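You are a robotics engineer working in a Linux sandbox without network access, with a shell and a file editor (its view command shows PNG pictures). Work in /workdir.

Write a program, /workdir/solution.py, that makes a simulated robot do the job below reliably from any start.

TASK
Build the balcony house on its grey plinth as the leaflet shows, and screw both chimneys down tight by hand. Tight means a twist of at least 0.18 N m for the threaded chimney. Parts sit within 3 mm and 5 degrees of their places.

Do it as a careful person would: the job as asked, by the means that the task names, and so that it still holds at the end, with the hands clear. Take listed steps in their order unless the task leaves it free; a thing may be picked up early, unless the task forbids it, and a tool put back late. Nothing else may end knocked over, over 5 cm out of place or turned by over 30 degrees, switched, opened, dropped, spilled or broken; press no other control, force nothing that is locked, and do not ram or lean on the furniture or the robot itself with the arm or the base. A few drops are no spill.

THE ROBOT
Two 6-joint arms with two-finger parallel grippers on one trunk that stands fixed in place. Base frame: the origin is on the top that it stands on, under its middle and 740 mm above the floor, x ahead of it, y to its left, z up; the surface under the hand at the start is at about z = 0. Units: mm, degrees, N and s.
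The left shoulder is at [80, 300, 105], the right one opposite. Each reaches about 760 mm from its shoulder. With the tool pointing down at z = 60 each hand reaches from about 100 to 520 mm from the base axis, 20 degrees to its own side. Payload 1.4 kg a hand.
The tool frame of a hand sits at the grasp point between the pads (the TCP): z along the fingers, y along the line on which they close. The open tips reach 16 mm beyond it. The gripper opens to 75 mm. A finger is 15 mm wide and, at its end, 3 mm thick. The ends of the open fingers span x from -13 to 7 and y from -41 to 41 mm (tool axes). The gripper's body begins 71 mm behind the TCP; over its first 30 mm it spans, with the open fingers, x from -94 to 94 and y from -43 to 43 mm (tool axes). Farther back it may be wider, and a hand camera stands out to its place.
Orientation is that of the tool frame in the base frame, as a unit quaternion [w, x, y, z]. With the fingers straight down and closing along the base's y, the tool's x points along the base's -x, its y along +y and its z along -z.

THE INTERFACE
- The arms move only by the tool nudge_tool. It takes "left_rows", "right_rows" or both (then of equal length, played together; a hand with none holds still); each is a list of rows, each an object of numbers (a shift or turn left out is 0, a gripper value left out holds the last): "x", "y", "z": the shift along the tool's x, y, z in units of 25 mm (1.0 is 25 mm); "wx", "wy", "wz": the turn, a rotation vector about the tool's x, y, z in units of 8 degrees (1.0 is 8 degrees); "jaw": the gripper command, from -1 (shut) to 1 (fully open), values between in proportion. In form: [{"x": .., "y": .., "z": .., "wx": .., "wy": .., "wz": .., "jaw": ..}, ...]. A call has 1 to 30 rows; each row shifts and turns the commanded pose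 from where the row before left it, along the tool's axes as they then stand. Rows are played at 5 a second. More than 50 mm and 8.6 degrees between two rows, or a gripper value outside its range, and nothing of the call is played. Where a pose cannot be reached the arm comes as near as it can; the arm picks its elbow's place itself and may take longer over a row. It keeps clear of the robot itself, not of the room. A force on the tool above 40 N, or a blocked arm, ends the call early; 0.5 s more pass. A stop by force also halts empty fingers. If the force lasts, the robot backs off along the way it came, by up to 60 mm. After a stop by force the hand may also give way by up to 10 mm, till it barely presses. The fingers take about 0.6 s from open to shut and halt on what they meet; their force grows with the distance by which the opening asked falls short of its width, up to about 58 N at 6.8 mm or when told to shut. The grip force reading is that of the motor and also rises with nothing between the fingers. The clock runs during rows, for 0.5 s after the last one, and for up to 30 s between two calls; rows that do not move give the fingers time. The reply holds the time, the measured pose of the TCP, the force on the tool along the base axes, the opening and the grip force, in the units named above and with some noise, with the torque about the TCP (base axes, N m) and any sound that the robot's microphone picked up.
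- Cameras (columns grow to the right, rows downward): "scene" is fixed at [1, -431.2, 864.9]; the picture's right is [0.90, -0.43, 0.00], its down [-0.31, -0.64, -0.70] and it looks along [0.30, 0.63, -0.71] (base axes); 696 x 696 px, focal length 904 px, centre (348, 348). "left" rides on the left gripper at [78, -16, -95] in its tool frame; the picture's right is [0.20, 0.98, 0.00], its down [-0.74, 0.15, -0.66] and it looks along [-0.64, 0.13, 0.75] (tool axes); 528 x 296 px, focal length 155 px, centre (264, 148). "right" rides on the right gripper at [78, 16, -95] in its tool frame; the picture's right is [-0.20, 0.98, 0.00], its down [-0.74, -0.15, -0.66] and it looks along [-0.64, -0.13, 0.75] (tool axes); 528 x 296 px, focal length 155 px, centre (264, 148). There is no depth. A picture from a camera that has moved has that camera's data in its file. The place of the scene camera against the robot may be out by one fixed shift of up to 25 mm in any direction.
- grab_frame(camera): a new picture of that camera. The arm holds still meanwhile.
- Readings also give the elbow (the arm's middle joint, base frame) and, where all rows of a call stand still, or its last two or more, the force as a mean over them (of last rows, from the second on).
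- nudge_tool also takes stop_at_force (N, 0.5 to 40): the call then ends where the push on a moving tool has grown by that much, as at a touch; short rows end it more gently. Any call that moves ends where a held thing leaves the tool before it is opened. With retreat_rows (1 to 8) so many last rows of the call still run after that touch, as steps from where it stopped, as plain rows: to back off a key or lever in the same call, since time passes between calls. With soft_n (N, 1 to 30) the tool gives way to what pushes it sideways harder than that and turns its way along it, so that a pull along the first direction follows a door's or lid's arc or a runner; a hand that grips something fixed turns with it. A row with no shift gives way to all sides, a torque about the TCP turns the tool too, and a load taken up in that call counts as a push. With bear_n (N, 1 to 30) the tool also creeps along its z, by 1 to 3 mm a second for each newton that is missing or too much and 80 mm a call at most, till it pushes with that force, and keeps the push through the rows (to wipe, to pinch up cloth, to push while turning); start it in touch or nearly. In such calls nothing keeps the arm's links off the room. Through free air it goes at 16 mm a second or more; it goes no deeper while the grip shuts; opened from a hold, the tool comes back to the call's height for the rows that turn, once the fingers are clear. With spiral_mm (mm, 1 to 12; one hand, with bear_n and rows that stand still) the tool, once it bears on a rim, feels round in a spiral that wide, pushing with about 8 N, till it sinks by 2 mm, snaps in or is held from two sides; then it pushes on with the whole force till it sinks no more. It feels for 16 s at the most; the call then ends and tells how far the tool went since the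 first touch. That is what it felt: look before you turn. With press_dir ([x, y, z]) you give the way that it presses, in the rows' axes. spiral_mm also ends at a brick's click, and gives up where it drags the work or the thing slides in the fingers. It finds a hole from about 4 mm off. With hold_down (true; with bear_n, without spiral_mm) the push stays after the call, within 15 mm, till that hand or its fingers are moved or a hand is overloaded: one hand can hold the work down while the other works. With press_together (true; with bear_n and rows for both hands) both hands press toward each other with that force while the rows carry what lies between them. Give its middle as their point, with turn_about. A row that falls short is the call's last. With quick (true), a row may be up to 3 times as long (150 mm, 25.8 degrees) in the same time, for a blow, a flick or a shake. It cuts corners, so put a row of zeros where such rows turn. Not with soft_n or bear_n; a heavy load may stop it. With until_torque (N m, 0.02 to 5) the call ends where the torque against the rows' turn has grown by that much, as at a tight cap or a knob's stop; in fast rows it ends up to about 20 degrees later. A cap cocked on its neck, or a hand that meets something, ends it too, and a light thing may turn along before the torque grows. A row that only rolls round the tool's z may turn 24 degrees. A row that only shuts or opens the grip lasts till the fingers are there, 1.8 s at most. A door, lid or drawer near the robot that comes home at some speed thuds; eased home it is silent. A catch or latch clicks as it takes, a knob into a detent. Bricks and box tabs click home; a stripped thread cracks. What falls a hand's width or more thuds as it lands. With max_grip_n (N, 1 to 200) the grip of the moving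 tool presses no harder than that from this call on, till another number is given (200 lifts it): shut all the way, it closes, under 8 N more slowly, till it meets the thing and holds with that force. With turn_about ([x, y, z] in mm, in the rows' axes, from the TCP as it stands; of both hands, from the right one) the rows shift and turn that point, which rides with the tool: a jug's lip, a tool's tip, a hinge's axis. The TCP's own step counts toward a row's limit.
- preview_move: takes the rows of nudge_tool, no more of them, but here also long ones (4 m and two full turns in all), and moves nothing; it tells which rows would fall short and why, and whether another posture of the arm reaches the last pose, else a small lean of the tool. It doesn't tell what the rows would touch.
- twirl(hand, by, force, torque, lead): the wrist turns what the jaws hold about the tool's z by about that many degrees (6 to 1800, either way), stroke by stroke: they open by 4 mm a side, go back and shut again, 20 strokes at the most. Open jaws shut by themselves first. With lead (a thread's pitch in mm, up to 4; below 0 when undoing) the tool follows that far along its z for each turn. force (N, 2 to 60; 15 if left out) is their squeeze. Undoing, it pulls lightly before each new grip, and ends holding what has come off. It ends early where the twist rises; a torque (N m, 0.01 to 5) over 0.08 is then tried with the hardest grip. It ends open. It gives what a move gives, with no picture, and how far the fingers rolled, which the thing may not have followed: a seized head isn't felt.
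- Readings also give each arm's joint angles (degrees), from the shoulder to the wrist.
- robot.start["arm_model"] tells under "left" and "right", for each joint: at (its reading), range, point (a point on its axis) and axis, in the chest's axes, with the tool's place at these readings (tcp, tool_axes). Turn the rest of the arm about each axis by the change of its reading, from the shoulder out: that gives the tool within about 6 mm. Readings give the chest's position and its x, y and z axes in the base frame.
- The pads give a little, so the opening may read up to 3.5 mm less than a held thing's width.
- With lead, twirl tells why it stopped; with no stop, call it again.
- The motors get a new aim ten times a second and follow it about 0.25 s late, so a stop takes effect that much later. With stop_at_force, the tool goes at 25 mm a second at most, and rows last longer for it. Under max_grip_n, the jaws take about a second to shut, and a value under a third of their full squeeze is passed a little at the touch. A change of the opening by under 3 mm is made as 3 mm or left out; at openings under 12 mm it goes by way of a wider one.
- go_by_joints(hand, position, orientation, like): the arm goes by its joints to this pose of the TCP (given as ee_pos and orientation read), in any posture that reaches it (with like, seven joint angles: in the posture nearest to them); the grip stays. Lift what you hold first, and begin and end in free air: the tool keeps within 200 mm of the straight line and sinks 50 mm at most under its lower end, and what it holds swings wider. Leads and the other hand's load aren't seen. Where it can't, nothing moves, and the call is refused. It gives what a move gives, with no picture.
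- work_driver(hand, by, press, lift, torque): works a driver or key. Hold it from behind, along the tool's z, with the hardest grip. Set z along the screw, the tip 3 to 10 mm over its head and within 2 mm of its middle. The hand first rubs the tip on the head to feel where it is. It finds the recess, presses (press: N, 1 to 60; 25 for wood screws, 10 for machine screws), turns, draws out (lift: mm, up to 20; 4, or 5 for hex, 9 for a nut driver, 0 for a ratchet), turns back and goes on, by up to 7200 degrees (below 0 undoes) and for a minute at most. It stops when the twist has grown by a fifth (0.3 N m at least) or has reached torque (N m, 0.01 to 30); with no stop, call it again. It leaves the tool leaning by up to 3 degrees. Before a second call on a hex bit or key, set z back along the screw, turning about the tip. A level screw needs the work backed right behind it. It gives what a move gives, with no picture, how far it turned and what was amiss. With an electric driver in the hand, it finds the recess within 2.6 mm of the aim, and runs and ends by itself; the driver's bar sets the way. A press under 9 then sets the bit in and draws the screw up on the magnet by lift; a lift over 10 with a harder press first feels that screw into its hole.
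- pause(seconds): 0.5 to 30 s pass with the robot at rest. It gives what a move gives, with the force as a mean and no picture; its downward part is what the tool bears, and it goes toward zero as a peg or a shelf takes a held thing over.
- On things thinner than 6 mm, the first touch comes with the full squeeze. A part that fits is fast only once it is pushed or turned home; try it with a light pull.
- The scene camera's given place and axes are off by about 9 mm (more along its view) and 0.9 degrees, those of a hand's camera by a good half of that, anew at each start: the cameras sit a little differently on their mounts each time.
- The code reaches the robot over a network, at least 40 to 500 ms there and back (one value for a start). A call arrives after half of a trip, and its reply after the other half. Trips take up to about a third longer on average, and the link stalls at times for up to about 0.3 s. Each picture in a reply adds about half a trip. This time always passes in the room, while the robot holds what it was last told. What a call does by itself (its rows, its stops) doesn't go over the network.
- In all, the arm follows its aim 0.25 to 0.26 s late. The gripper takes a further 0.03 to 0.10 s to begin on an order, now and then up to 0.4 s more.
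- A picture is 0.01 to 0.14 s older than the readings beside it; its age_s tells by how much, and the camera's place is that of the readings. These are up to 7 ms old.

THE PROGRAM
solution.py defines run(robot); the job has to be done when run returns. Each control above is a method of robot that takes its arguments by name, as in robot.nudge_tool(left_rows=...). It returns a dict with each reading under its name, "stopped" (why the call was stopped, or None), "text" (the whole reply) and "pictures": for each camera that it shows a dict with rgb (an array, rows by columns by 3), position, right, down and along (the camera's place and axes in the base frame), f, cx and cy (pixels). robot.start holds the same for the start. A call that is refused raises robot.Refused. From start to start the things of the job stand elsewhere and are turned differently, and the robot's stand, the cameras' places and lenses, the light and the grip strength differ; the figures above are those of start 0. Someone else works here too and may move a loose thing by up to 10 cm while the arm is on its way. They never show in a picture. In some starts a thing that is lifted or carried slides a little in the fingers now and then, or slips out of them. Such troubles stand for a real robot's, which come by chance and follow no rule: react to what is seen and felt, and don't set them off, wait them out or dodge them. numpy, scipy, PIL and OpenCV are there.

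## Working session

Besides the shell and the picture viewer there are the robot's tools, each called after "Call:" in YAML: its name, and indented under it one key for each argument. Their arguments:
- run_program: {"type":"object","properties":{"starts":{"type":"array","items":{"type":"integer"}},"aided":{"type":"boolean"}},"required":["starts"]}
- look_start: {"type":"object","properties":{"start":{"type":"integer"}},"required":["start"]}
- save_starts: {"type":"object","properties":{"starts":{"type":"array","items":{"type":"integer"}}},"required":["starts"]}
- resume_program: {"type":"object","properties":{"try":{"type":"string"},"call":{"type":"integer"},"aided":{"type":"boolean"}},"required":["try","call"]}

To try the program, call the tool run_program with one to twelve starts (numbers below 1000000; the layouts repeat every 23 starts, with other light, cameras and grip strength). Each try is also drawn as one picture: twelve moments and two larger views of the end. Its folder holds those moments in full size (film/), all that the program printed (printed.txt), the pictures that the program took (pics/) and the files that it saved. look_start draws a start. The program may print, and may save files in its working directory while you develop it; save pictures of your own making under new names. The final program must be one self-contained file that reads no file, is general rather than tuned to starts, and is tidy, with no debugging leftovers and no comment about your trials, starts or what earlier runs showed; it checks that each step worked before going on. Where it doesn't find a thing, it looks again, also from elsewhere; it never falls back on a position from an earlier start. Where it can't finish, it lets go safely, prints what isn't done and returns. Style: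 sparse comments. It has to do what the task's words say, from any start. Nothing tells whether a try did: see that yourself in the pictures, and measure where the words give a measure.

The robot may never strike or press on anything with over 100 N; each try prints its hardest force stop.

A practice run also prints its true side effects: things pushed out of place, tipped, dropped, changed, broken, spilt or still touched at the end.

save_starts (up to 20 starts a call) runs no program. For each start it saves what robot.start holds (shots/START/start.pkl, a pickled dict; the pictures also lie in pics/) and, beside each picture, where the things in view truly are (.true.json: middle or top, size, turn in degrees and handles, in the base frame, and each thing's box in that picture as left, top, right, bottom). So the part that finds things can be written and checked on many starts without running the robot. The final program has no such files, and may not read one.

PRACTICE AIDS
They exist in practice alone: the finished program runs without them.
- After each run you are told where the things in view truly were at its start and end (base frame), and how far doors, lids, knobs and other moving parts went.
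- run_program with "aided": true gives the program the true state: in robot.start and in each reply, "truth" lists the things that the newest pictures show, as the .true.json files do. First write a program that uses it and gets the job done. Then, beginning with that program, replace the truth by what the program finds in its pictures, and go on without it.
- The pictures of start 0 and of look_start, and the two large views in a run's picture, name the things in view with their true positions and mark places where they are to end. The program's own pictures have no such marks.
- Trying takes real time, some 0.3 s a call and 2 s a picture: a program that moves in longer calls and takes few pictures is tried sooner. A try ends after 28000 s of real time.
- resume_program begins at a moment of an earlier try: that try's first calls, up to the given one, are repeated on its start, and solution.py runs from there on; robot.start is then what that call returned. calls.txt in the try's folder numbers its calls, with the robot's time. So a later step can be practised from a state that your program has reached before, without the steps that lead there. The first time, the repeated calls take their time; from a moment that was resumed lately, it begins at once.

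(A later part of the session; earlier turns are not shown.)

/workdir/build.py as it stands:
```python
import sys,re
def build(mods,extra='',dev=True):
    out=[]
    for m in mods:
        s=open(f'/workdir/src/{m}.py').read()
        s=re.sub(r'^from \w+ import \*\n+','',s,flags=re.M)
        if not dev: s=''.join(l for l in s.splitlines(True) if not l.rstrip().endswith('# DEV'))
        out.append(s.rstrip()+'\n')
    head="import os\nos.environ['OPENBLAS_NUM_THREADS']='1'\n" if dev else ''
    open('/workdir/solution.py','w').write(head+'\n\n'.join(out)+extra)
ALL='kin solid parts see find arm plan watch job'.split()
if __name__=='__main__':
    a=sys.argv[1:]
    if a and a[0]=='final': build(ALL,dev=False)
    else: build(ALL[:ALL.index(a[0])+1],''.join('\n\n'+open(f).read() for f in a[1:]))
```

```bash
cd /workdir && sed -n 1,330p src/plan.py
```

```text
from arm import *

# ---------------------------------------------------------------- clearance, grasps and routes

AMPLE = 12.0
CLUTTER_HEIGHT = 62.0
CARRY_HEIGHT = 26.0
TABLE_RISE = 80.0
FINGER_PLAY = 12.0
LEG_COST = 12.0
PAD = 9.5
TURNING_LEAN = 42
MOST_LEAN = 76
UNDER_SHOULDER = 105.0
# Ways to take a grasp: its tilt out of true, and the play of the open fingers.
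SQUARELY = ((0, FINGER_PLAY),)
ANYHOW = SQUARELY + ((0, 5),) + tuple((k * tilt, FINGER_PLAY + tilt / 2) for tilt in (10, 16, 24) for k in BOTH)
# So far from an arm's foot and so skew to it, the house can be reached from its end and its front.
SITE_DISTANCE, SITE_SKEW = 380.0, 54.0


def spots(xs, ys, zs, axis, width, cost):
    return [(point, axis, width, cost) for point in itertools.product(xs, ys, zs)]


def storey_spots(height):
    return (spots((-58, 58), [1.65], [16], 1, 43.3, 1)
            + spots((-56, 0, 56), (-6, 11), [height / 2], 2, height, 5))


def panel_spots(half):
    return (spots([0], (-3.4, 3.4), (12, 31, 52), 0, 2 * half, 1) + spots([0], (-5.8, 5.8), (42, 52), 0, 2 * half, 3)
            + spots([0], (-3.4, 3.4), [31.4], 2, 62.8, 4) + spots((7 - half, half - 7), [0], (8, 31), 1, 8, 3))


# Where the pads may meet on a part: point, closing axis, width, cost. Between two frames a finger would wedge.
PINCHES = {
    "plinth": spots((-68, 68), [-32], [42], 1, 8.4, 0),
    "ground storey": spots((-42, 42), [1.65], [54], 1, 43.3, 0) + spots((-54, 54), [1.65], (40, 52), 1, 43.3, 0.5),
    "upper storey": spots((-15, 15), [0], [54], 1, 46.6, 0) + spots((-60, 60), [1.65], (40, 55), 1, 43.3, 1),
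    "door": [((0, 0, 56), 0, 36, 0), ((0, 0, 54), 1, 8, 5)],
    "shutter": [((0, 0, 56), 0, 28, 0), ((0, 0, 54), 1, 8, 5)],
    "floor": [((x, -37.5, z), 1, 20, abs(x) / 25 + (z - 14.6) / 2) for x in (-36, 0, 36) for z in (14.6, 17.2)],
    "baluster": [((0, 0, 22), 1, 12.6, 0)],
    "handrail": [((x, 0, z), 1, 16, abs(x) / 25 + z - 8) for x in (-36, 0, 36) for z in (8, 10.4)],
    "roof": [((x, 0, z), 1, 22, abs(x) / 15 + (z - 29.4) / 2) for x in (-22, 0, 22) for z in (29.4, 32)],
    "chimney": [((0, 0, 20), 1, 24.2, 0)],
}
# More of them, for a part that has fallen over or is hard to get at.
SPARE_PINCHES = {
    "ground storey": storey_spots(70) + spots((-19, 19), [0], (16, 54), 1, 46.6, 2),
    "upper storey": storey_spots(72) + spots((-15, 15), [0], [16], 1, 46.6, 1),
    "door": panel_spots(18),
    "shutter": panel_spots(14),
    "floor": spots((-68, 68), [-37.5], [14.6], 1, 20, 8) + spots((-66, 0, 66), [-37.5], [8.9], 2, 17.8, 5)
    + spots((-66, 0, 66), [35], [3.4], 2, 6.8, 4),
    "baluster": spots((-1.2, 1.2), [0], [22], 1, 12.6, 1) + spots((-3.5, 3.5), [0], [24], 1, 12.6, 2)
    + spots((-1.2, 1.2), [0], [19.7], 2, 39.4, 4),
    "handrail": spots((-63, 63), [0], [8], 1, 16, 8) + spots((-63, 63), (-3, 3), [5.4], 2, 10.8, 8)
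    + spots((-36, 0, 36), (-6, 6), [5.4], 2, 10.8, 2),
    "roof": spots((-70, 70), [0], [29.4], 1, 22, 14) + spots((-72, 72), [0], [18], 2, 36, 8)
    + spots((-24, 0, 24), (-9, 9), [18], 2, 36, 3),
    "chimney": spots([0], [0], [13], 1, 22.5, 2) + spots((-2, 2), [0], [15], 2, 30, 5),
}
# Let go in the first attitude, a part drops into the second.
TIPPED = {"handrail": [(rx(40), rx(0))], "roof": [(rx(42), rx(0))], "chimney": [(rx(102), rx(85.2))],
          "floor": [(T, rx(0)) for T in (rx(-35), rx(35), ry(-30), ry(30))]}
# The leaflet's order. A part has its seat on a host, meets its guide at entry above the seat,
# and is let go at release above it.
Step = collections.namedtuple("Step", "name host seat entry release")
STEPS = [Step("ground storey", "plinth", (0, 27.7, 19.7), 192.3, 0),
         Step("door", "ground storey", (0, -15.25, 4.7), 65.3, 22),
         Step("floor", "plinth", (0, 5.5, 89.7), 122.3, 0),
         Step("upper storey", "plinth", (0, 27.7, 96.5), 115.5, 0),
         *[Step("shutter", "upper storey", (30 * k, -15.25, 4.7), 67.3, 24) for k in BOTH],
         *[Step("baluster", "floor", (x, -37.5, 7.8), 10, 0) for x in PEG_X],
         Step("handrail", "floor", (0, -37.5, 39.8), 7.4, 0),
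         Step("roof", "plinth", (0, 28, 168.5), 43.5, 0),
         *[Step("chimney", "plinth", (45 * k, 28, 204.5), 7.5, 0) for k in BOTH]]
Leg = collections.namedtuple("Leg", "part arm take opening grasp width place rest twin final")
Stop = collections.namedtuple("Stop", "place rest cost to_go arrive leave")
Drag = collections.namedtuple("Drag", "arm grasp width path")
HULL_CUTS = {"plinth": range(6), "floor": (0, 1, 2), "roof": (0, 1, 2), "baluster": (0, 5, 6)}


class Stuck(Setback):
    def __init__(self, part):
        super().__init__(f"neither hand can get at the {part.name}")
        self.part = part


def hulls(name, T):
    """A thing as rounded boxes: frame, half sizes, radius."""
    if name == "leaflet":
        return [(T @ shift((0, -29, 132)) @ rx(-27) @ shift((0, 20, 0)), np.array([210, 20, 150]), 4)]
    shape, cuts = SHAPES[name], HULL_CUTS.get(name, (0, None))
    bounds = [(shape.low[a:b].min(0), shape.high[a:b].max(0)) for a, b in zip(cuts, cuts[1:])]
    return [(T @ shift((low + high) / 2), (high - low) / 2, 0) for low, high in bounds]


def capsule(T, a, b, radius):
    a, b = apply(T, [a, b])
    frame = shift((a + b) / 2)
    frame[:3, :3] = np.linalg.svd([b - a])[2].T
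    return frame, np.array([norm(b - a) / 2, 0, 0]), radius


@functools.cache
def skin(name):
    points = []
    for T, half, _ in hulls(name, np.eye(4)):
        grid = lattice(*(np.linspace(-h, h, int(h / 8) + 2) for h in half)).reshape(-1, 3)
        points.append(apply(T, grid[np.isclose(abs(grid), half).any(1)]))
    return np.concatenate(points)


def gaps(points, radii, obstacles, enough=AMPLE):
    """For each row of spheres, the least clearance from the obstacles."""
    flat = np.ascontiguousarray(points.reshape(-1, 3).T, np.float32)
    r = np.broadcast_to(np.float32(radii), points.shape[:-1]).ravel()
    least = np.full(len(r), enough, float)
    for T, half, radius in obstacles:
        reach = np.float32(abs(T[:3, :3]) @ half + radius + enough)
        near = np.nonzero(abs(flat[1] - np.float32(T[1, 3])) - r < reach[1])[0]
        for axis in (0, 2):
            near = near[abs(flat[axis, near] - T[axis, 3]) - r[near] < reach[axis]]
        if len(near):
            out = abs((flat[:, near].T - T[:3, 3]) @ T[:3, :3]) - half
            gap = norm(out.clip(0)) + out.max(1).clip(None, 0) - radius - r[near]
            least[near] = np.minimum(least[near], gap)
    return least.reshape(points.shape[:-1]).min(-1)


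def beads(a, b, radius, spacing=None):
    count = int(norm(np.subtract(a, b)) / (spacing or 1.3 * radius)) + 2
    return np.c_[np.linspace(a, b, count), np.full(count, radius)]


@functools.cache
def hand_spheres(hand):
    """Centres, radii with a margin, and the way in which each moves with the jaws."""
    finger = []
    for z in (14.5, 9, 2, -7, -18, -32, -48, -59):
        x, inner, outer = (np.interp(-z, -FINGER[:, 0], FINGER[:, k]) for k in (1, 2, 3))
        r, y = (outer - inner) / 2, (outer + inner) / 2
        finger.append(beads((x - 1 + r, y, z), (7 - r, y, z), r + 0.5 + (14.5 - z) / 25, 5 + 2 * r))
    finger = np.concatenate(finger)
    y = -20 * SIDE[hand]
    body = np.concatenate([beads((-86, k, -78), (-8, k, -78), 21) for k in (-26, 0, 26)] + [
        beads((80, y, -106), (88, y, -122), 25), beads((15, y / 2, -123), (60, y, -123), 19)])
    spheres = np.r_[finger, finger * (1, -1, 1, 1), body]
    return spheres[:, :3], spheres[:, 3], np.repeat([0.5, -0.5, 0], [len(finger), len(finger), len(body)])


def hand_points(hand, opening):
    centres, radii, side = hand_spheres(hand)
    return centres + np.multiply.outer(opening, side)[..., None] * (0, 1, 0), radii


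LIMB_SPHERES = [(k, beads(a, b, r + 7)) for k, a, b, r in LIMBS[2:]]
FEET = [(shift(foot(hand)), np.array(half), radius) for hand in SIDE for half, radius in (((42, 100, 20), 0), ((0, 0, 60), 60))]


def opening_for(width):
    return np.minimum(width + FINGER_PLAY, FULLY_OPEN)


def from_feet(points):
    return (points - np.where(points[..., 1:2] > 0, foot("left"), foot("right"))) * (1, 1, 0)


def way_up(tools):
    """Straight up, but slanting outward under an arm's shoulder."""
    out = from_feet(tools[..., :3, 3])
    return UP + unit(out) * ((UNDER_SHOULDER - norm(out)) / 60).clip(0, 0.7)[..., None]


def backed(tools, distance):
    """Tool poses drawn back as nearly along the way up as the plane of the fingers allows."""
    across, way = tools[..., :3, 1], way_up(tools)
    return shift(distance * unit(way - across * (across * way).sum(-1)[..., None])) @ tools


@functools.cache
def grasps(name, spare=False):
    """Tool poses in a part's frame, with their widths and costs."""
    found = []
    for point, axis, width, cost in PINCHES[name] + (SPARE_PINCHES[name] if spare else []):
        across = (rz(90), np.eye(4), rx(90))[axis]
        flips = (0,) if name in SYMMETRY and axis < 2 else (0, 180)
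        points, radii = hand_points("left", opening_for(width))
        for flip, lean in itertools.product(flips, np.arange(-180, 180, 7.5) if spare else range(-42, 71, 7)):
            T = shift(point) @ across @ rz(flip) @ ry(180 - lean) @ shift(-PAD * UP)
            if gaps(apply(T, points)[None], radii, hulls(name, np.eye(4)))[0] > 0:
                awkward = abs(lean - TURNING_LEAN) / 5 if name == "chimney" else abs(lean) / 30
                found.append((T, width, cost + (0 if spare else awkward)))
    return tuple(np.array(column) for column in zip(*found))


@functools.lru_cache(6)
def takes(name, spare, ways):
    """Each grasp on each twin in each way: tool poses, openings and costs."""
    tools, widths, costs = grasps(name, spare)
    turns = rz(np.arange(0, 360, 15)) if name == "chimney" and ways != SQUARELY else twins(name)
    twin, tilt, play = (np.array(column) for column in zip(*[(T, *way) for T in turns for way in ways]))
    tools = twin @ tools[:, None] @ shift(PAD * UP) @ rx(tilt) @ raised(np.eye(4), -PAD - abs(tilt) / 7)
    return tools, np.minimum(widths[:, None] + play, FULLY_OPEN), (costs[:, None] + abs(play - FINGER_PLAY)) / 2


def between(arm, a, b, mm, degrees):
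    """Evenly spaced postures from one to another."""
    T = fk(arm.hand, np.linspace(a, b, 7))
    distance, angle = apart(T[:-1], T[1:])
    return np.linspace(a, b, int(6 * max(distance.max() / mm, angle.max() / degrees)) + 2)


def leeway(q):
    return np.minimum(q - LOW - (0, 0, 28, 0, 8, 0), HIGH - q - (0, 0, 0, 0, 8, 0)).min(-1)


def rest_joints(arm, outward=70.0):
    return arm.joints(shift(arm.foot) @ rz(outward * SIDE[arm.hand]) @ shift((arm.rest_reach, 0, 285)) @ ry(145))


def arm_hulls(arm, q):
    """An arm with the wide berth that the other one has to give it."""
    links = arm.model(q)
    return [capsule(links[k], a, b, radius + 14) for k, a, b, radius in LIMBS] + [
        (links[-1] @ shift((0, 0, -60)), np.array([100, 55, 76]), 19)]


def carried(arm):
    return apply(inv(arm.tool) @ arm.held.world, skin(arm.held.name)) if arm.held else None


def sweep_gaps(paths, part):
    """The room between a part and the plinth on each of its paths."""
    rim = skin("plinth")[(skin("plinth")[:, 2] < 1) & (abs(skin("plinth")[:, :2]) > (84, 59)).any(1)]
    return gaps(apply_all(paths, rim + 5 * UP).reshape(len(paths), -1, 3), 0, hulls(part.name, part.world), 30)


class Room:
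    """The things on the table and the two arms, and ways to move among them."""

    def __init__(self, robot):
        self.robot, self.arms = robot, [Arm(robot, hand) for hand in SIDE]
        self.parts, self.reserved, self.strip = [], [], None
        self.setbacks, self.chains = 0, {}
        self.arms[0].other, self.arms[1].other = self.arms[::-1]

    def named(self, name):
        return [part for part in self.parts if part.name == name]

    @property
    def plinth(self):
        return self.named("plinth")[0]

    def house(self):
        return [part for part in self.parts if self.plinth in part.chain()]

    def loose(self):
        return [p for p in self.parts if p.parent is None and p.name not in FIXTURES + ("plinth",)]

    def missing(self):
        return [name for name in STOCK if lacking(name, self.parts) > (name == "leaflet")]

    @property
    def unknown_height(self):
        """How high things may reach that are not in the model."""
        if self.strip is None:
            return 228.0
        return max([CLUTTER_HEIGHT] + [2 * SHAPES[name].radius + 15 for name in self.missing() if name not in FIXTURES])

    def clutter(self):
        """Blocks over the table round the kit's strip, where other things may stand."""
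        half = (self.strip[1] - self.strip[0]) / 2 + (5, 25)
        return [(shift((*(self.strip.mean(0) + (half + 1000) * way), 0)), np.array([1000, 1000, CLUTTER_HEIGHT]), 0)
                for way in ((1, 0), (0, -1), (0, 1))]

    def things(self, without=()):
        return [hull for p in self.parts if p not in without for hull in hulls(p.name, p.world)] + [
            capsule(np.eye(4), *piece) for piece in MAST]

    def obstacles(self, arm, without=()):
        return self.things([*without, arm.held]) + arm_hulls(arm.other, arm.other.q)

    def clearances(self, arm, q, opening, obstacles, ground=0.0, load=None):
        """For each posture, the room left to the arm itself, the ground, the first joint's axis and the obstacles."""
        links = arm.model(q)
        points, radii = hand_points(arm.hand, opening)
        shy = radii + 8 + 20 * (hand_spheres(arm.hand)[0][:, 0] > 70)
        if load is not None:
            points, radii, shy = np.r_[points, load], *(np.r_[r, np.full(len(load), 4.0)] for r in (radii, shy))
        points = apply_all(links[-1], points)
        shoulder = [capsule(np.eye(4), *piece[1:]) for piece in LIMBS[1:3]]
        own = np.minimum(gaps(apply_all(inv(links[1]), points), shy, shoulder),
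                         gaps(points, shy, [capsule(shift(arm.foot), (0, 0, 0), (0, 0, 70), 45),
                                            capsule(shift(arm.foot), (0, 0, 65), (0, 0, 70), 60)]))
        points = np.concatenate([points] + [apply_all(links[k], s[:, :3]) for k, s in LIMB_SPHERES[::-1]], 1)
        radii = np.concatenate([radii] + [s[:, 3] for _, s in LIMB_SPHERES[::-1]])
        height = (points[..., 2] - radii)[:, :-len(LIMB_SPHERES[0][1])].min(1) - ground
        height = height if ground else np.where(height > 0, AMPLE, height)
        off_axis = ((links[4] - links[0])[..., 3] * links[0][..., 0]).sum(1) - 70
        return np.array([own, height, off_axis, gaps(points, radii, obstacles)])

    def clearance(self, *args):
        return self.clearances(*args).min(0)

    def strain(self, arm, tools, opening, obstacles, rise=0.0):
        """The cost of coming down on tool poses from a height; infinite where it can't be done."""
        opening = np.broadcast_to(opening, tools.shape[:-2]).ravel()
        flat, costs = tools.reshape(-1, 4, 4), np.full(len(opening), np.inf)
        steep = np.nonzero(flat[:, 2, 2] < -math.cos(math.radians(MOST_LEAN)))[0]
        centres, radii, side = hand_spheres(arm.hand)
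        obstacles, bulky = obstacles + arm_hulls(arm.other, rest_joints(arm.other)), centres[:, 2] < -70
        for i in np.array_split(steep, len(steep) // 2000 + 1):
            i = i[(flat[i, 2, :3] @ centres.T + np.outer(flat[i, 2, 1] * opening[i], side) - radii).min(1) > -flat[i, 2, 3]]
            cost, least = np.zeros(len(i)), np.full(len(i), AMPLE)
            for height in np.roll(np.linspace(rise, 0, math.ceil(rise / 28) + 1), 1):
                q = arm.joints(backed(flat[i], height))
                here = (6 / (leeway(q).clip(0) + 2) + q[:, 1].clip(25) / 20 - 1.25
                        + sum(9 * (abs(q - balk).max(1) < 10) for balk in arm.balks))
                alive = leeway(q) > 0
                if alive.any():
                    own, *others = self.clearances(arm, q[alive], opening[i[alive]], obstacles)
                    here[alive] -= 2 * own.clip(None, 0)
                    least[alive] = np.min([least[alive], own + AMPLE, *others], 0)
                cost = np.maximum(cost, here)
                i, cost, least = (x[alive & (least > 0)] for x in (i, cost, least))
            if len(i):
```

```bash
cd /workdir && sed -n 330,580p src/plan.py
```

```text
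            if len(i):
                among_clutter = -gaps(apply_all(flat[i], centres[bulky]), radii[bulky], self.clutter(), 0)
                costs[i] = cost + 8 / (least + 2) + 15 * (flat[i, 2, 2] + 0.55).clip(0) + 0.7 * among_clutter
        return costs.reshape(tools.shape[:-2])

    def low_route(self, arm, goal):
        """A way that keeps the held part level and near the free table, so that it can't fall far."""
        load, obstacles, ends = carried(arm), self.obstacles(arm), np.array([arm.tool, goal])
        points, D = apply_all(ends, load), goal @ inv(arm.tool)
        (here, there), lows = points.mean(1) * (1, 1, 0), points[..., 2].min(1)
        levels = np.sort(np.r_[lows, np.arange(CARRY_HEIGHT, 285, 28)])
        swivel = math.degrees(math.atan2(D[1, 0] - D[0, 1], D[0, 0] + D[1, 1]))
        tilt = rotvec((rz(-swivel) @ D)[:3, :3])
        for yaw in (swivel, swivel - math.copysign(360, swivel)):
            last = int(max(norm(there - here) / 30, math.hypot(yaw, norm(tilt)) / 7.5)) + 2
            cells = np.intp(lattice(range(last + 1), range(-6, 7), range(len(levels)))).reshape(-1, 3)
            share = cells[:, :1] / last
            tools = rz(yaw * share[:, 0]) @ turned_about(0 * UP, tilt * share) @ arm.tool
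            wanted = here + share * (there - here) + 28 * cells[:, 1:2] * unit(np.cross(UP, there - here))
            tools[:, :3, 3] = wanted - tools[:, :3, :3] @ load.mean(0)
            tools[:, 2, 3] = levels[cells[:, 2]] - (tools[:, 2, :3] @ load.T).min(1)
            q = arm.joints(tools)
            column = (cells[:, 0] % last == 0) & (cells[:, 1] == 0)
            cells, tools, q, column = (x[column | (leeway(q) > 0)] for x in (cells, tools, q, column))
            first, final = (norm(cells - (k * last, 0, levels.searchsorted(lows[k]))).argmin() for k in (0, 1))
            free = self.clearance(arm, q, arm.width, obstacles + self.clutter(), 4, load) > 7
            free[column] = (self.clearance(arm, q[column], arm.width, obstacles) > -2) & (leeway(q[column]) > -4)
            cost = 1 + levels[cells[:, 2]].clip(0, 160) / 25 + 4 * (1 - gaps(apply_all(tools, load), 0, obstacles, 32).clip(0) / 32) * 3
            a, b = cKDTree(cells).query_pairs(1.8, output_type="ndarray").T
            jump = abs(q[a] - q[b]).max(1)
            length = (np.maximum(norm(tools[a, :3, 3] - tools[b, :3, 3]), 4 * jump) + 1) * (cost[a] + cost[b])
            for _ in range(8):
                open_ = free[a] & free[b] & (jump < 30)
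                graph = coo_matrix((length[open_], (a[open_], b[open_])), (len(q), len(q)))
                onward, nodes = dijkstra(graph, False, final, True)[1], [first]
                while onward[nodes[-1]] >= 0:
                    nodes.append(onward[nodes[-1]])
                if nodes[-1] != final:
                    break
                hops = np.array([nodes[:-1], nodes[1:]])
                tight = self.clearance(arm, q[hops].mean(0), arm.width, obstacles, 0, load) < 5
                hit = hops[tight & ~column[hops]]
                if not len(hit):
                    return np.concatenate([between(arm, *q[hop], 42, 8.2)[1:] for hop in hops.T] + [q[[final]]])
                free[hit] = False
        log("no low route")  # DEV
        return self.route(arm, arm.joints(goal))

    def route(self, arm, goal, opening=None):
        """A free way through joint space, with less room asked for near its ends."""
        obstacles, opening, load, ground = self.obstacles(arm), max(arm.width, opening or 0), carried(arm), self.unknown_height

        def room(q):
            return self.clearances(arm, q, opening, obstacles, ground, load)

        def free(a, b):
            q = between(arm, a, b, 14, 6)
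            need = (at_ends[:, None] - 1.5 + 0.6 * norm(q[:, None] - ends)).min(2).clip(None, AMPLE - 0.1)
            return (room(q) >= need).all()

        ends = np.array([arm.q, goal])
        at_ends = room(ends)
        trees, link = ([[ends[0]]], [[ends[1]]]), list(ends) if free(*ends) else None
        for k in range(0 if link else 500):
            mine, theirs = trees[k % 2], trees[1 - k % 2]
            branch = mine[RANDOM.integers(len(mine))]
            step = (RANDOM.normal(size=6) * (0.6, 0.6, 0.7, 0.9, 0.6, 1) - (0, 0.5, 0.4, 0, 0, 0)) * min(9 + k / 2, 30)
            via = (branch[-1] + step + (theirs[0][0] - branch[-1]) * RANDOM.uniform(0, 1, 6) ** 2)
            via = via.clip(np.maximum(LOW, (-120, -45, 30, -80, 10, -180)), HIGH - (2, 2, 2, 4, 10, 4))
            if room(via[None]).min() < AMPLE - 0.1 or not free(branch[-1], via):
                continue
            mine.append(branch + [via])
            near = sorted(theirs, key=lambda b: norm(b[-1] - via) + 15 * len(b))[:3]
            joined = next((mine[-1] + b[::-1] for b in near if free(via, b[-1])), None)
            if joined:
                link = joined[::-1] if k % 2 else joined
                break
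        if link is None:
            raise Setback(f"no free way for the {arm.hand} arm")
        for k in range(len(link) - 2, 0, -1):
            if free(link[k - 1], link[k + 1]):
                del link[k]
        return np.concatenate([between(arm, a, b, 34, 8) for a, b in zip(link, link[1:])] + [ends[1:]])[1:]

    def travel(self, arm, goal, opening=None):
        arm.follow(self.route(arm, goal, opening), opening)

    def park(self, arm):
        if abs(arm.q - rest_joints(arm)).max() > 5:
            self.travel(arm, rest_joints(arm))

    def use(self, arm):
        self.park(arm.other)
        return arm

    def free_places(self, part, count, spare):
        """Random places on the kit's strip with room all round: where to let go, where the part then rests, costs."""
        ways = [(T, T) for T in rests(part.name)[:None if spare else 1]]
        for T, rest in TIPPED.get(part.name, []) * spare:
            edge, rest = part.shape.corners[apply(T, part.shape.corners)[:, 2].argmin()], on_table(part.name, rest)
            ways += [(shift(apply(rest, edge) + 5 * UP) @ T @ shift(-edge), rest)] * 2
        ways = RANDOM.choice(np.array(ways), 1500)
        xy = RANDOM.uniform(*self.strip, (len(ways), 2))
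        poses = (shift(np.c_[xy, np.zeros(len(xy))]) @ rz(RANDOM.uniform(0, 360, len(xy))))[:, None] @ ways
        luck = RANDOM.uniform(0, 15, len(poses))
        for k, stop in enumerate(self.chains.pop(part.name, [])):
            poses[k], luck[k] = stop[:2], 99
        points = apply_all(poses[:, 1], skin(part.name))
        tippy = (points[..., 2].max(1) / np.ptp(part.shape.corners, axis=0).min() - 1.6).clip(0)
        gap = gaps(points, 0, self.things([part]) + self.reserved + FEET, 30)
        gap *= ((points[..., :2] > self.strip[0]) & (points[..., :2] < self.strip[1])).all((1, 2))
        best = np.argsort(-gap - luck)
        best = best[gap[best] > 12][:count]
        return poses[best, 0], poses[best, 1], ((30 - gap) / 6 + tippy)[best]

    def reach_costs(self, name, poses, obstacles, rise=TABLE_RISE, spare=False, ways=SQUARELY):
        """Costs by pose, arm, grasp and way of taking that grasp."""
        tools, openings, costs = takes(name, spare, ways)
        tools, top = poses[..., None, None, :, :] @ tools, apply_all(poses, SHAPES[name].corners)[..., 2].max(-1)
        costs = np.where(top[..., None, None] - tools[..., 2, 3] < TABLE_RISE - 35, costs, np.inf)
        return np.stack([costs + self.strain(arm, tools, openings, obstacles, rise) for arm in self.arms], -3)

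    def blocker(self, part, pose, **how):
        """A loose part that keeps the hands from a pose."""
        near = sorted((p for p in self.loose() if p is not part), key=lambda p: norm(p.middle - pose[:3, 3]))
        for k, other in enumerate(near[:7]):
            if self.reach_costs(part.name, pose, self.things([part] + near[:k + 1]), **how).min() < np.inf:
                return other
        raise Stuck(part) if pose is part.T else Setback(f"neither hand can get at the place of the {part.name}")

    def next_leg(self, part, goal=None, rise=0.0, depth=0):
        """The next carry that brings a part nearer to its goal, or with none out of the way."""
        obstacles = self.things([part])
        if depth > 3:
            raise Setback(f"the {part.name} is hemmed in")
        if goal is not None and self.reach_costs(part.name, goal, obstacles, rise).min() == np.inf:
            return self.next_leg(self.blocker(part, goal, rise=rise), depth=depth + 1)
        for spare, ways in itertools.product((False, True)[part.upset:], (SQUARELY, ANYHOW)):
            start = self.reach_costs(part.name, part.world, obstacles, spare=spare, ways=ways)
            leg = start.min() < np.inf and self.first_leg(part, goal, rise, spare, ways, start)
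            if leg:
                return leg
        return self.next_leg(self.blocker(part, part.T, spare=True, ways=ANYHOW), depth=depth + 1)

    def first_leg(self, part, goal, rise, spare, ways, start):
        """Tries ever more places to change the grasp at, till a short chain of carries is found."""
        reach = functools.partial(self.reach_costs, part.name, obstacles=self.things([part]), spare=spare)
        count = np.clip((9000 if spare else 2500) * len(ways) // start[0].size, 6, 60)
        start = start + RANDOM.uniform(0, 2 * min(self.setbacks, 4), start.shape)
        stops = [Stop(part.world, part.world, np.inf, np.inf, start, start)]
        if goal is not None:
            arrive = reach(goal, rise=rise)
            arrive[self.arms.index(self.builder().other)] += 10
            stops.append(Stop(goal, goal, 0, 0, arrive, arrive))
        for batch in range(14):
            arrive, leave = (np.array([getattr(s, way).min(2).ravel() for s in stops]) for way in ("arrive", "leave"))
            legs = np.array([(arrive + row).min(1) for row in leave]) + LEG_COST + [s.cost for s in stops]
            to_go = np.array([s.to_go for s in stops])
            for _ in range(4):
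                to_go = np.minimum(to_go, (legs + to_go).min(1))
            if to_go[0] < LEG_COST * (2.1 + 0.6 * batch if batch < 13 else 99):
                onward = (legs + to_go).argmin(1)
                n = onward[0]
                self.chains[part.name] = [stops[k] for k in (onward[n], onward[onward[n]]) if k > 1]
                (tools, widths, _), (tool, opening, _) = grasps(part.name, spare), takes(part.name, spare, ways)
                a, g = divmod((leave[0] + arrive[n]).argmin(), len(tools))
                k, twin = start[a, g].argmin(), twins(part.name)[stops[n].arrive[a, g].argmin()]
                self.dbg = batch, to_go[0], k % len(ways), spare  # DEV
                return Leg(part, self.arms[a], tool[g, k], opening[g, k], tools[g], widths[g],
                           stops[n].place, stops[n].rest, twin, stops[n].place is goal)
            places, rested, costs = self.free_places(part, count, spare)
            for place, rest, cost, arrive in zip(places, rested, costs, reach(places)):
                leave = arrive if np.allclose(place, rest) else reach(rest)
                stops.append(Stop(place, rest, cost, 8 * LEG_COST * (goal is not None) + 8 * (rest[2, 2] < 0.9), arrive, leave))
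        return None

    def plan_shove(self, part):
        """A push through a part's middle with the shut fingertips: the arm, its first pose and the slide."""
        points, others, n = apply(part.world, skin(part.name)), self.things([part]), 700
        slides = rz(RANDOM.uniform(0, 360, n))[:, :3, 0] * RANDOM.uniform(25, 110, (n, 1))
        room = np.array([gaps(points + share * slides[:, None], 0, others + FEET, 60) for share in np.linspace(0, 1, 9)])
        ends = (part.middle + slides)[:, :2]
        from_house = gaps((part.middle + slides)[:, None], 0, hulls("plinth", self.plinth.world), 90)
        gain = room[-1] / 3 + from_house / 5 - norm(slides) / 20 - norm(ends - ends.clip(*self.strip)) / 3
        keep = np.nonzero((room > min(room[0, 0], 4) - 1.5).all(0))[0]
        keep, tries = RANDOM.choice(keep, 9000 * bool(len(keep))), []
        slides, ways = slides[keep], unit(slides[keep])
        hand, radii = hand_points("left", 0)
        tools = turned_about(0 * UP, RANDOM.uniform(-50, 50, (len(keep), 3)) * (1, 1, 0)) @ rz(
            RANDOM.uniform(0, 360, len(keep))) @ ry(180) @ shift(-14 * UP)
        back = ((part.middle - points) @ ways.T).max(0) + RANDOM.uniform(-8, 14, len(keep))
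        tools = shift((part.middle - back[:, None] * ways) * (1, 1, 0)) @ tools
        tools = raised(tools, points[:, 2].min() + 1 - (apply_all(tools, hand)[..., 2] - radii).min(1))
        for arm in self.arms:
            cost = self.strain(arm, tools, 0, self.things(), TABLE_RISE) - gain[keep]
            for share in (1, 0.75, 0.5, 0.25):
                i = np.nonzero(cost < np.inf)[0]
                cost[i] += self.strain(arm, shift(share * slides[i]) @ tools[i], 0, others, TABLE_RISE * (share == 1)) / 4
            tries += [(cost[i], arm, tools[i], slides[i]) for i in np.argsort(cost)[:1] if cost[i] < np.inf]
        if not tries:
            raise Setback(f"neither hand can get at the {part.name}, even to push it")
        return min(tries, key=lambda t: t[0])[1:]

    def builder(self):
        return min(self.arms, key=lambda arm: norm(arm.foot - self.plinth.middle))

    def handy(self, plinth, slack):
        out = plinth.world[:3, 3] - self.builder().foot
        skew = abs(wrap(heading(plinth.world[:, 1]) - heading(out)))
        return abs(skew - SITE_SKEW) < slack and abs(norm(out) - SITE_DISTANCE) < 35 + 2 * slack

    def shuts_in(self, site, without):
        """Whether a house on that site would keep the hands from a part."""
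        house = hulls("plinth", site) + [(site @ shift((0, 15, 140)), np.array([85, 57, 50]), 0)]
        near = [p for p in self.loose() if p not in without and norm(p.middle - site[:3, 3]) < 220]
        return any(self.reach_costs(p.name, p.world, self.things([p, *without]) + house, spare=p.upset, ways=ANYHOW).min() > 12
                   for p in sorted(near, key=lambda p: norm(p.middle - site[:3, 3])))

    def plan_drag(self, plinth):
        """A way to slide the plinth to a handy pose that disturbs few parts."""
        arm, here, n = self.builder(), plinth.world, 1500
        bearing = heading(here[:3, 3] - arm.foot) + RANDOM.normal(0, 10, n)
        distance, skew = SITE_DISTANCE + RANDOM.uniform(-40, 35, n), SITE_SKEW * RANDOM.choice(BOTH, n)
        slide = arm.foot + rz(bearing)[:, :3, 0] * distance[:, None] - here[:3, 3]
        swivel, share = wrap(bearing + skew - heading(here[:, 1])), np.linspace(0, 1, 13)
        bulge = RANDOM.normal(size=(n, 1, 3)) * (15, 15, 0) * np.sin(np.pi * share)[:, None]
        paths = shift(slide[:, None] * share[:, None] + bulge) @ here @ rz(
            swivel[:, None] * share ** RANDOM.uniform(1, 2, (n, 1)))
        cost = abs(swivel) / 40 + (norm(slide) + norm(bulge).max(1) + distance) / 80
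        movable = [p for p in self.loose() if not p.racked]
        for part in self.parts:
            if part is not plinth and part.parent is None:
                gap, at_first = sweep_gaps(paths[:, 1:], part), sweep_gaps(paths[:1, :1], part)[0]
                cost += (3 if part in movable else 100) * (gap < min(9, at_first - 1)) - gap / 30
        tools, widths, grasp_costs = grasps("plinth")
        for _ in range(60):
            path = paths[cost.argmin()]
            cost += 50 * (apart(path[-1], paths[:, -1]) < np.array([[12], [20]])).all(0)
            gone = [p for p in movable if sweep_gaps(path[None, 1:], p)[0] < 9]
            obstacles, opening = self.things([plinth, *gone]), opening_for(widths)
            total = grasp_costs + np.max([
                self.strain(arm, T @ tools, opening, obstacles + hulls("plinth", T), TABLE_RISE * (k in (0, len(path) - 1)))
                for k, T in enumerate(path)], 0)
            if total.min() < np.inf and not self.shuts_in(path[-1], [plinth, *gone]):
                return Drag(arm, tools[total.argmin()], widths[total.argmin()], path)
        raise Setback("found no way to turn the plinth")
```

```bash
cd /workdir && cat load.py; cat dev.py | head -120; ls runs/032_start114 | head -40; grep -v "^ *[0-9.]* *\(shot\|hold try\)" runs/032_start114/log.txt | cut -c1-230 | grep -i "ground\|review\|SETBACK\|low route\|hunted\|searched\|calibrated\|first sight" | head -70
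```

```text
import sys,os,re; sys.path.insert(0,'/workdir')
import build
exec(''.join(re.sub(r'^from \w+ import \*\n+','',open(f'/workdir/src/{m}.py').read(),flags=8)+'\n' for m in build.ALL)+open('/workdir/dev.py').read())
def log(*a,**k): pass
def ck(run,n):
    job=Loader(open(f'/workdir/runs/{run}/ck_{n}.pkl','rb')).load()
    for a in job.arms: a.rest_reach=getattr(a,'rest_reach',REST_FOLDED)
    return job
import pickle, time, json, sys, io, traceback
cv2.setNumThreads(1)
np.set_printoptions(precision=2, suppress=True, linewidth=220, legacy='1.25')
sys.path.insert(0, '/workdir')
from vw import overlay, mont
NAME={'house plinth':'plinth','ground storey':'ground storey','upper storey':'upper storey','balcony floor':'floor','tiled roof':'roof','handrail':'handrail','baluster':'baluster','threaded chimney':'chimney','house door':'door','balcony shutter':'shutter'}
import ctypes; TRIM = ctypes.CDLL(None).malloc_trim
class Enough(BaseException): pass
class Proxy:
    def __init__(s, robot): s.r = robot; s.n = 0; s.start = robot.start; s.Refused = robot.Refused; s.clock = 0; s.truth = None
    def __getattr__(s, name):
        def call(**k):
            if os.path.exists('/workdir/STOP') or os.path.exists('STOP'): raise Enough('stop file')
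            TRIM(0)
            out = getattr(s.r, name)(**k); s.n += 1; s.clock = out.get('clock', s.clock); s.truth = out.get('truth', s.truth)
            TRUTH.append((s.n, [(NAME[t['name']], t['centre'], t['yaw']) for t in s.truth or [] if t['name'] in NAME]))
            if out.get('stopped'): log('STOPPED', out['stopped'])
            for line in out.get('text', '').splitlines():
                if not line.startswith(('clock', 'left_', 'right_', 'chest', 'stopped', 'stops so far')) and 'joints allow' not in line and name != 'grab_frame': log('HEARD', line[:200])
            return out
        return call
PROXY = None; TRUTH = []
def log(*a, level=1):
    a = [round(float(x), 2) if isinstance(x, (float, np.floating)) else np.array(x, float) if isinstance(x, tuple) else x for x in a]
    with open('log.txt', 'a') as f: print(f'[{PROXY.n} {PROXY.clock:.0f}s cpu{time.process_time():.0f}]' if level == 1 else '    ', *a, file=f)
def snap(tag, views, outlines=()):
    mont([overlay(v, outlines, size=(520, 400)) for v in views], 3, f's_{PROXY.n:04d}_{tag.replace(" ", "")}.jpg')
class Saver(pickle.Pickler):
    def persistent_id(s, o):
        if isinstance(o, Proxy): return 'PROXY'
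        if isinstance(o, type) and globals().get(o.__name__) is o: return o.__name__
        if isinstance(o, Shape):
            for k, v in SHAPES.items():
                if v is o: return 'shape:' + k
class Loader(pickle.Unpickler):
    def persistent_load(s, k): return SHAPES[k[6:]] if k.startswith('shape:') else globals()[k]
def save(o, name):
    with open(name, 'wb') as f: Saver(f).dump(o)
def checkpoint(job):
    job.dev_shots = None; save(job, f'ck_{PROXY.n}.pkl')
def versus_truth(job):
    out = []
    for p in job.parts:
        c = [t for t in PROXY.truth or [] if NAME.get(t['name']) == p.name]
        if c:
            t = min(c, key=lambda t: norm(p.middle - t['centre'])); d = p.middle - t['centre']
            out.append(f"{p.name[:3]} {d[0]:.0f},{d[1]:.0f},{d[2]:.0f}" + (f"/{wrap(heading(p.world[:, 0]) - t['yaw'], 360 / SYMMETRY.get(p.name, 1)):.0f}" if p.name != 'baluster' else ''))
    log('vs truth', ' | '.join(out))
def relative_truth(job, part, step):
    tr = PROXY.truth or []
    pl = [t for t in tr if t['name'] == 'house plinth']; c = [t for t in tr if NAME.get(t['name']) == part.name]
    if pl and c:
        t = min(c, key=lambda t: norm(part.middle - t['centre'])); P = shift(np.subtract(pl[0]['centre'], (0, 0, 106))) @ rz(pl[0]['yaw'])
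        seat = apply(inv(job.plinth.world) @ job.seat(step), part.shape.middle)
        log('   TRUE rel', apply(inv(P), t['centre']) - seat, wrap(t['yaw'] - pl[0]['yaw']), 'tilt', t.get('tilt'), 'est', apply(inv(job.plinth.world), part.middle) - seat, rotvec((inv(job.plinth.world) @ part.world)[:3, :3]) if part.name not in SYMMETRY else '', 'plinth', pl[0]['centre'], pl[0]['yaw'])
MOVES = []
def record(arm, n): MOVES.append((PROXY.n, arm.hand, n, getattr(arm, 'wanted', arm.q), arm.q, arm.aim, arm.sag, arm.force, arm.held.name if arm.held else None))
def keep_views(job, views):
    if len([f for f in os.listdir('.') if f.startswith('views_')]) < 8: save((job, views, PROXY.truth), f'views_{PROXY.n}.pkl')
def final_truth(job):
    seen = {}
    for t in PROXY.truth or []: seen[t['name'], tuple(t['centre'])] = t
    pl = [t for t in seen.values() if t['name'] == 'house plinth'][0]
    P = shift(np.subtract(pl['centre'], (0, 0, 106))) @ rz(pl['yaw'])
    log('FINAL', ' | '.join(f"{NAME[t['name']][:3]} {np.round(apply(inv(P), t['centre']), 1)} {wrap(t['yaw'] - pl['yaw']):.0f} t{t.get('tilt')}" for t in seen.values() if t['name'] in NAME))
CFG = json.load(open('/workdir/cfg.json'))
START = os.getcwd().split('start')[-1]
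LUCK = np.random.default_rng([CFG.get('seed', 0), int(START) if START.isdigit() else 0])
_haul, _advance = Job.haul, Job.advance
def haul(self, arm, tool):
    name = arm.held.name; self.dev_drops = getattr(self, 'dev_drops', [])
    if self.dev_drops.count(name) < CFG.get('inject', {}).get(START, []).count(name[:3]) and self.leg.final:
        self.dev_drops.append(name)
        path = self.low_route(arm, tool); k = min(len(path) - 2, int(len(path) * LUCK.uniform(0.4, 1.4)))
        arm.play(path[:k]); log('INJECT', name, k, len(path), arm.held.middle)
        arm.play(path[k:k + 2], arm.width + 12); arm.jaws(0)
        raise Setback('injected drop')
    _haul(self, arm, tool)
def advance(self, step):
    if STEPS.index(step) >= CFG.get('steps', 99) or PROXY.clock > CFG.get('clock', 1e9): raise Enough('enough')
    if CFG.get('noscrew') and START in CFG['noscrew'] and step in self.fitted: return self.tight.add(step)
    self.dev_shoves = getattr(self, 'dev_shoves', [])
    if START in CFG.get('shove', []) and step.name in getattr(self, 'dev_drops', []) and step.name not in self.dev_shoves:
        c = [p for p in self.loose() if p.name == step.name]
        if c: self.dev_shoves.append(step.name); self.shove_next = True; raise Stuck(c[-1])
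    _advance(self, step)
Job.haul, Job.advance = haul, advance
def run(robot):
    global PROXY
    PROXY = Proxy(robot)
    try:
        if robot.start.get('clock', 1) > 0:
            f = open('/workdir/resume.txt').read().split(); PROXY.n = int(f[1])
            job = Loader(open(f'/workdir/runs/{f[0]}/ck_{f[1]}.pkl', 'rb')).load()
            job.amiss = set()
            if CFG.get('confirm'): job.confirm(list(job.fitted)[-1])
        else:
            job = Job(PROXY)
        job.build()
        job.finish()
        if PROXY.truth and not job.undone(): final_truth(job)
    except (Exception, Enough): log(traceback.format_exc())
    pickle.dump(MOVES, open('moves.pkl', 'wb')); pickle.dump(TRUTH, open('truth.pkl', 'wb'))
calls.txt
ck_0.pkl
ck_115.pkl
ck_138.pkl
ck_184.pkl
ck_223.pkl
ck_230.pkl
ck_241.pkl
ck_254.pkl
ck_262.pkl
ck_287.pkl
ck_294.pkl
ck_295.pkl
ck_301.pkl
ck_306.pkl
ck_312.pkl
ck_318.pkl
ck_97.pkl
film
film.png
log.txt
moves.pkl
pics
printed.txt
s_0102_refindplinth.jpg
s_0120_refindgroundstorey.jpg
s_0130_holdgroundstorey.jpg
s_0132_holdgroundstorey.jpg
s_0142_refindgroundstorey.jpg
s_0147_holdgroundstorey.jpg
s_0151_holdgroundstorey.jpg
s_0159_holdgroundstorey.jpg
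s_0174_gaugegroundstorey.jpg
s_0179_gaugegroundstorey.jpg
s_0184_gaugegroundstorey.jpg
s_0210_locatedgroundstorey.jpg
s_0215_refindgroundstorey.jpg
s_0220_holdgroundstorey.jpg
s_0222_holdgroundstorey.jpg
s_0226_holdgroundstorey.jpg
     reading ground storey [array([6.89, 0.89]), array([4.1 , 0.39]), array([5.29, 0.68]), array([3.72, 0.36])]
     hunt ground storey [ 62.49 502.65  35.  ] 1 0.89
[8 13s cpu5] first sight 16 ['door rack', 'upper storey']
     reading ground storey [array([0., 0.]), array([0., 0.]), array([0., 0.]), array([0., 0.])]
[46 78s cpu10] reviewed 15 14 ['door rack', 'leaflet', 'upper storey', 'ground storey']
     hunt ground storey [419.74 272.99  35.  ] 7 0.0
     hunt ground storey [440.15 262.79  35.  ] 7 0.0
     hunt ground storey [567.74 196.44  35.  ] 7 0.0
     hunt ground storey [572.84 196.44  35.  ] 7 0.0
     hunt ground storey [644.29 -89.36  35.  ] 4 0.0
     hunt ground storey [ 588.15 -114.88   35.  ] 4 0.07
     hunt ground storey [557.53  94.37  35.  ] 3 0.0
     hunt ground storey [567.74  99.47  35.  ] 3 0.0
[46 78s cpu14] hunted ['ground storey']
     hunt ground storey [486.08 630.24  35.  ] 1 0.16
     reading ground storey [array([4.38, 0.81]), array([4.7 , 0.95]), array([3.65, 0.72]), array([4.64, 0.93])]
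     hunt ground storey [139.04 436.31  35.  ] 1 0.93
     hunt ground storey [526.91 201.54  35.  ] 3 0.0
     hunt ground storey [511.6  170.92  35.  ] 3 0.0
     hunt ground storey [ 552.43 -109.77   35.  ] 2 0.04
     hunt ground storey [ 562.64 -109.77   35.  ] 2 0.0
     reading ground storey [array([2.1 , 0.16]), array([1.96, 0.14]), array([1.42, 0.11]), array([2.34, 0.16]), array([1.93, 0.15]), array([1.12, 0.08]), array([1.2, 0.1]), array([1.39, 0.1 ])]
     reading ground storey [array([1.82, 0.15]), array([2.45, 0.17]), array([1.99, 0.15]), array([2.23, 0.16]), array([1.47, 0.12]), array([1.47, 0.1 ]), array([1.71, 0.13]), array([1.7 , 0.12])]
     reading ground storey [array([1.65, 0.14]), array([2.6 , 0.19]), array([2.18, 0.17]), array([1.96, 0.14]), array([1.5 , 0.12]), array([1.42, 0.1 ]), array([1.58, 0.12]), array([1.59, 0.12])]
     locate ground storey [0.31 0.28 0.26 0.24] [(0.16, array([712., -37., 286.])), (0.17, array([688., -43., 289.])), (0.19, array([680., -43., 290.]))]
[61 122s cpu20] sighted ground storey 0.19 [679.92 -43.41 289.65] [ 0.1   0.99 -0.12]
[61 122s cpu20] searched [430.   0.  25.] ['ground storey']
     hunt ground storey [486.08 630.24  35.  ] 1 0.15
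     reading ground storey [array([4.25, 0.8 ]), array([4.61, 0.93]), array([3.6 , 0.72]), array([4.46, 0.91])]
     hunt ground storey [139.04 436.31  35.  ] 1 0.93
[74 154s cpu20] searched [170.   0.  25.] []
[97 211s cpu23] calibrated 24 [    0.8  12249.63] [] rms [0.17 0.12 0.11 0.04 0.05 0.04]
[115 243s cpu25] LEG ground storey left [168.98 -59.69] pinch [-42.     1.65  54.  ] lean 0.0 [ 1.   30.38  0.    0.  ]
[118 250s cpu25] refind ground storey [-0.67  0.43  0.04  0.05 -0.06  0.13] [0.59 0.55] [  0.59   0.76 118.88]
[120 252s cpu25] refind ground storey [-0.21  0.11 -0.11  0.02 -0.   -0.03] [0.57] [  0.57   0.81 150.05]
[130 261s cpu25] hold ground storey [ 0.72 -0.02 -1.29  0.28 -0.37  0.43] [1.82 0.   0.   0.  ] [array([  0.4 , 149.49])]
[132 268s cpu26] hold ground storey [ 0.58 -0.11 -1.44  0.34 -0.66  0.5 ] [1.74 0.   0.   0.  ] [array([  0.16, 138.32])]
[138 274s cpu26] refind ground storey [ 0.05 -0.18  0.19 -0.01  0.01 -0.04] [0.57 0.53] [  0.57   0.74 120.53]
[138 274s cpu26] LEG ground storey left final pinch [-54.     1.65  52.  ] lean 56.0 [ 0.   16.06  0.    0.  ]
[140 280s cpu26] refind ground storey [ 0.23  0.62 -0.03  0.05 -0.13  0.21] [0.64 0.62] [  0.66   0.55 102.52]
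[142 282s cpu26] refind ground storey [ 0.23  0.16  0.11  0.12 -0.05  0.11] [0.73] [  0.73   0.64 102.82]
[147 286s cpu26] hold ground storey [-1.78  0.2  -0.42 -0.37 -1.12  0.42] [3.01] [array([  0.72, 117.84])]
[151 290s cpu27] hold ground storey [-2.02  0.32 -0.15 -0.08  0.16  0.71] [2.9 0.  0.  0. ] [array([ 0.69, 92.27]), array([  0.46, 356.43])]
[159 296s cpu27] hold ground storey [-2.12  0.29 -0.03 -0.15  0.13  0.71] [2.73 2.59] [array([ 0.65, 89.79]), array([  0.45, 363.04])]
[174 313s cpu29] gauge ground storey [-0.6  -1.87  0.3   0.53  0.02  0.21] 0.38 [(0.38, 0.3), (0.38, 0.5), (0.18, 7.2), (0.17, 11.1)] [  0.13   0.37 445.59]
[179 326s cpu34] gauge ground storey [-0.28 -2.34  0.52  0.14 -0.07 -0.16] 0.33 [(0.33, 0.5), (0.27, -0.0), (0.11, 6.3), (0.1, 12.5)] [  0.12   0.37 816.79]
[184 339s cpu39] gauge ground storey [-0.43 -2.12  0.52  0.25 -0.04 -0.13] 0.34 [(0.34, 0.5), (0.22, 1.2), (0.12, 6.7), (0.12, 10.4)] [  0.17   0.25 577.93]
[184 339s cpu39] SETBACK the ground storey is not in its place
     reading ground storey [array([15.1 ,  0.63]), array([8.9 , 0.25]), array([8.81, 0.27]), array([18.07,  0.65]), array([11.63,  0.54]), array([6.82, 0.21]), array([7.13, 0.25]), array([10.74,  0.44])]
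     locate ground storey [1.06 1.05 1.02 0.97] [(0.65, array([437., 142.,  55.]))]
[200 373s cpu43] sighted ground storey 0.65 [437.1  142.34  54.59] [ 0.    0.01 -1.  ]
     reading ground storey [array([21.48,  0.73]), array([10.87,  0.24]), array([10.83,  0.26]), array([24.35,  0.73]), array([13.47,  0.52]), array([8.65, 0.21]), array([8.99, 0.24]), array([14.01,  0.48])]
     reading ground storey [array([24.25,  0.73]), array([10.49,  0.25]), array([10.7 ,  0.24]), array([21.33,  0.73]), array([14.09,  0.48]), array([8.66, 0.23]), array([8.59, 0.21]), array([13.81,  0.53])]
     locate ground storey [1.05 1.02 1.   0.97] [(0.73, array([437., 142.,  55.])), (0.73, array([437., 142.,  55.]))]
[210 400s cpu50] located ground storey 0.73 [437.07 142.28  55.1 ] [-0.  0. -1.] None [   0.73    0.85 1070.04]
[210 400s cpu50] searched [434.91 140.43  25.  ] []
[210 400s cpu51] LEG ground storey left [206.89 -20.54] pinch [-58.     1.65  16.  ] lean 127.5 [ 4.   51.35  0.    1.  ]
[212 412s cpu51] refind ground storey [-0.16  0.91  0.21  0.06  0.41 -0.03] [0.82 0.77] [  0.81   0.77 109.89]
[215 414s cpu51] refind ground storey [ 0.28  0.06 -0.03 -0.06  0.1   0.12] [0.77] [  0.77   0.76 137.17]
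[220 419s cpu51] hold ground storey [-1.98  0.13  0.5  -0.14 -0.34 -0.03] [3.14] [array([ 0.82, 87.21])]
[222 424s cpu52] hold ground storey [-1.38  0.12 -2.85 -0.13  1.06 -0.64] [2.87] [array([ 0.74, 90.23])]
[223 426s cpu52] SETBACK the left arm fell short of its aim
[226 428s cpu52] hold ground storey [-1.19  0.01 -3.27 -0.39  1.79 -0.71] [3.04] [array([ 0.8 , 85.51])]
[229 431s cpu52] hold ground storey [-1.59  0.01 -2.87 -0.93  3.31 -0.57] [3.01] [array([ 0.78, 91.86])]
[230 432s cpu52] SETBACK the left arm fell short of its aim
[233 434s cpu52] hold ground storey [-1.67 -0.05 -3.07 -1.06  5.13 -0.9 ] [2.92] [array([ 0.75, 91.85])]
[235 437s cpu52] hold ground storey [-1.75  0.1  -3.07 -1.4   5.89 -1.14] [3.29] [array([ 0.85, 91.72])]
[241 443s cpu52] SETBACK the left arm fell short of its aim
[245 445s cpu52] hold ground storey [-1.78  0.2  -3.05 -1.43  7.24 -1.24] [3.35] [array([ 0.86, 92.78])]
[248 448s cpu53] hold ground storey [-1.96  0.15 -2.6  -1.2   7.95 -1.37] [3.21] [array([ 0.82, 92.62])]
```

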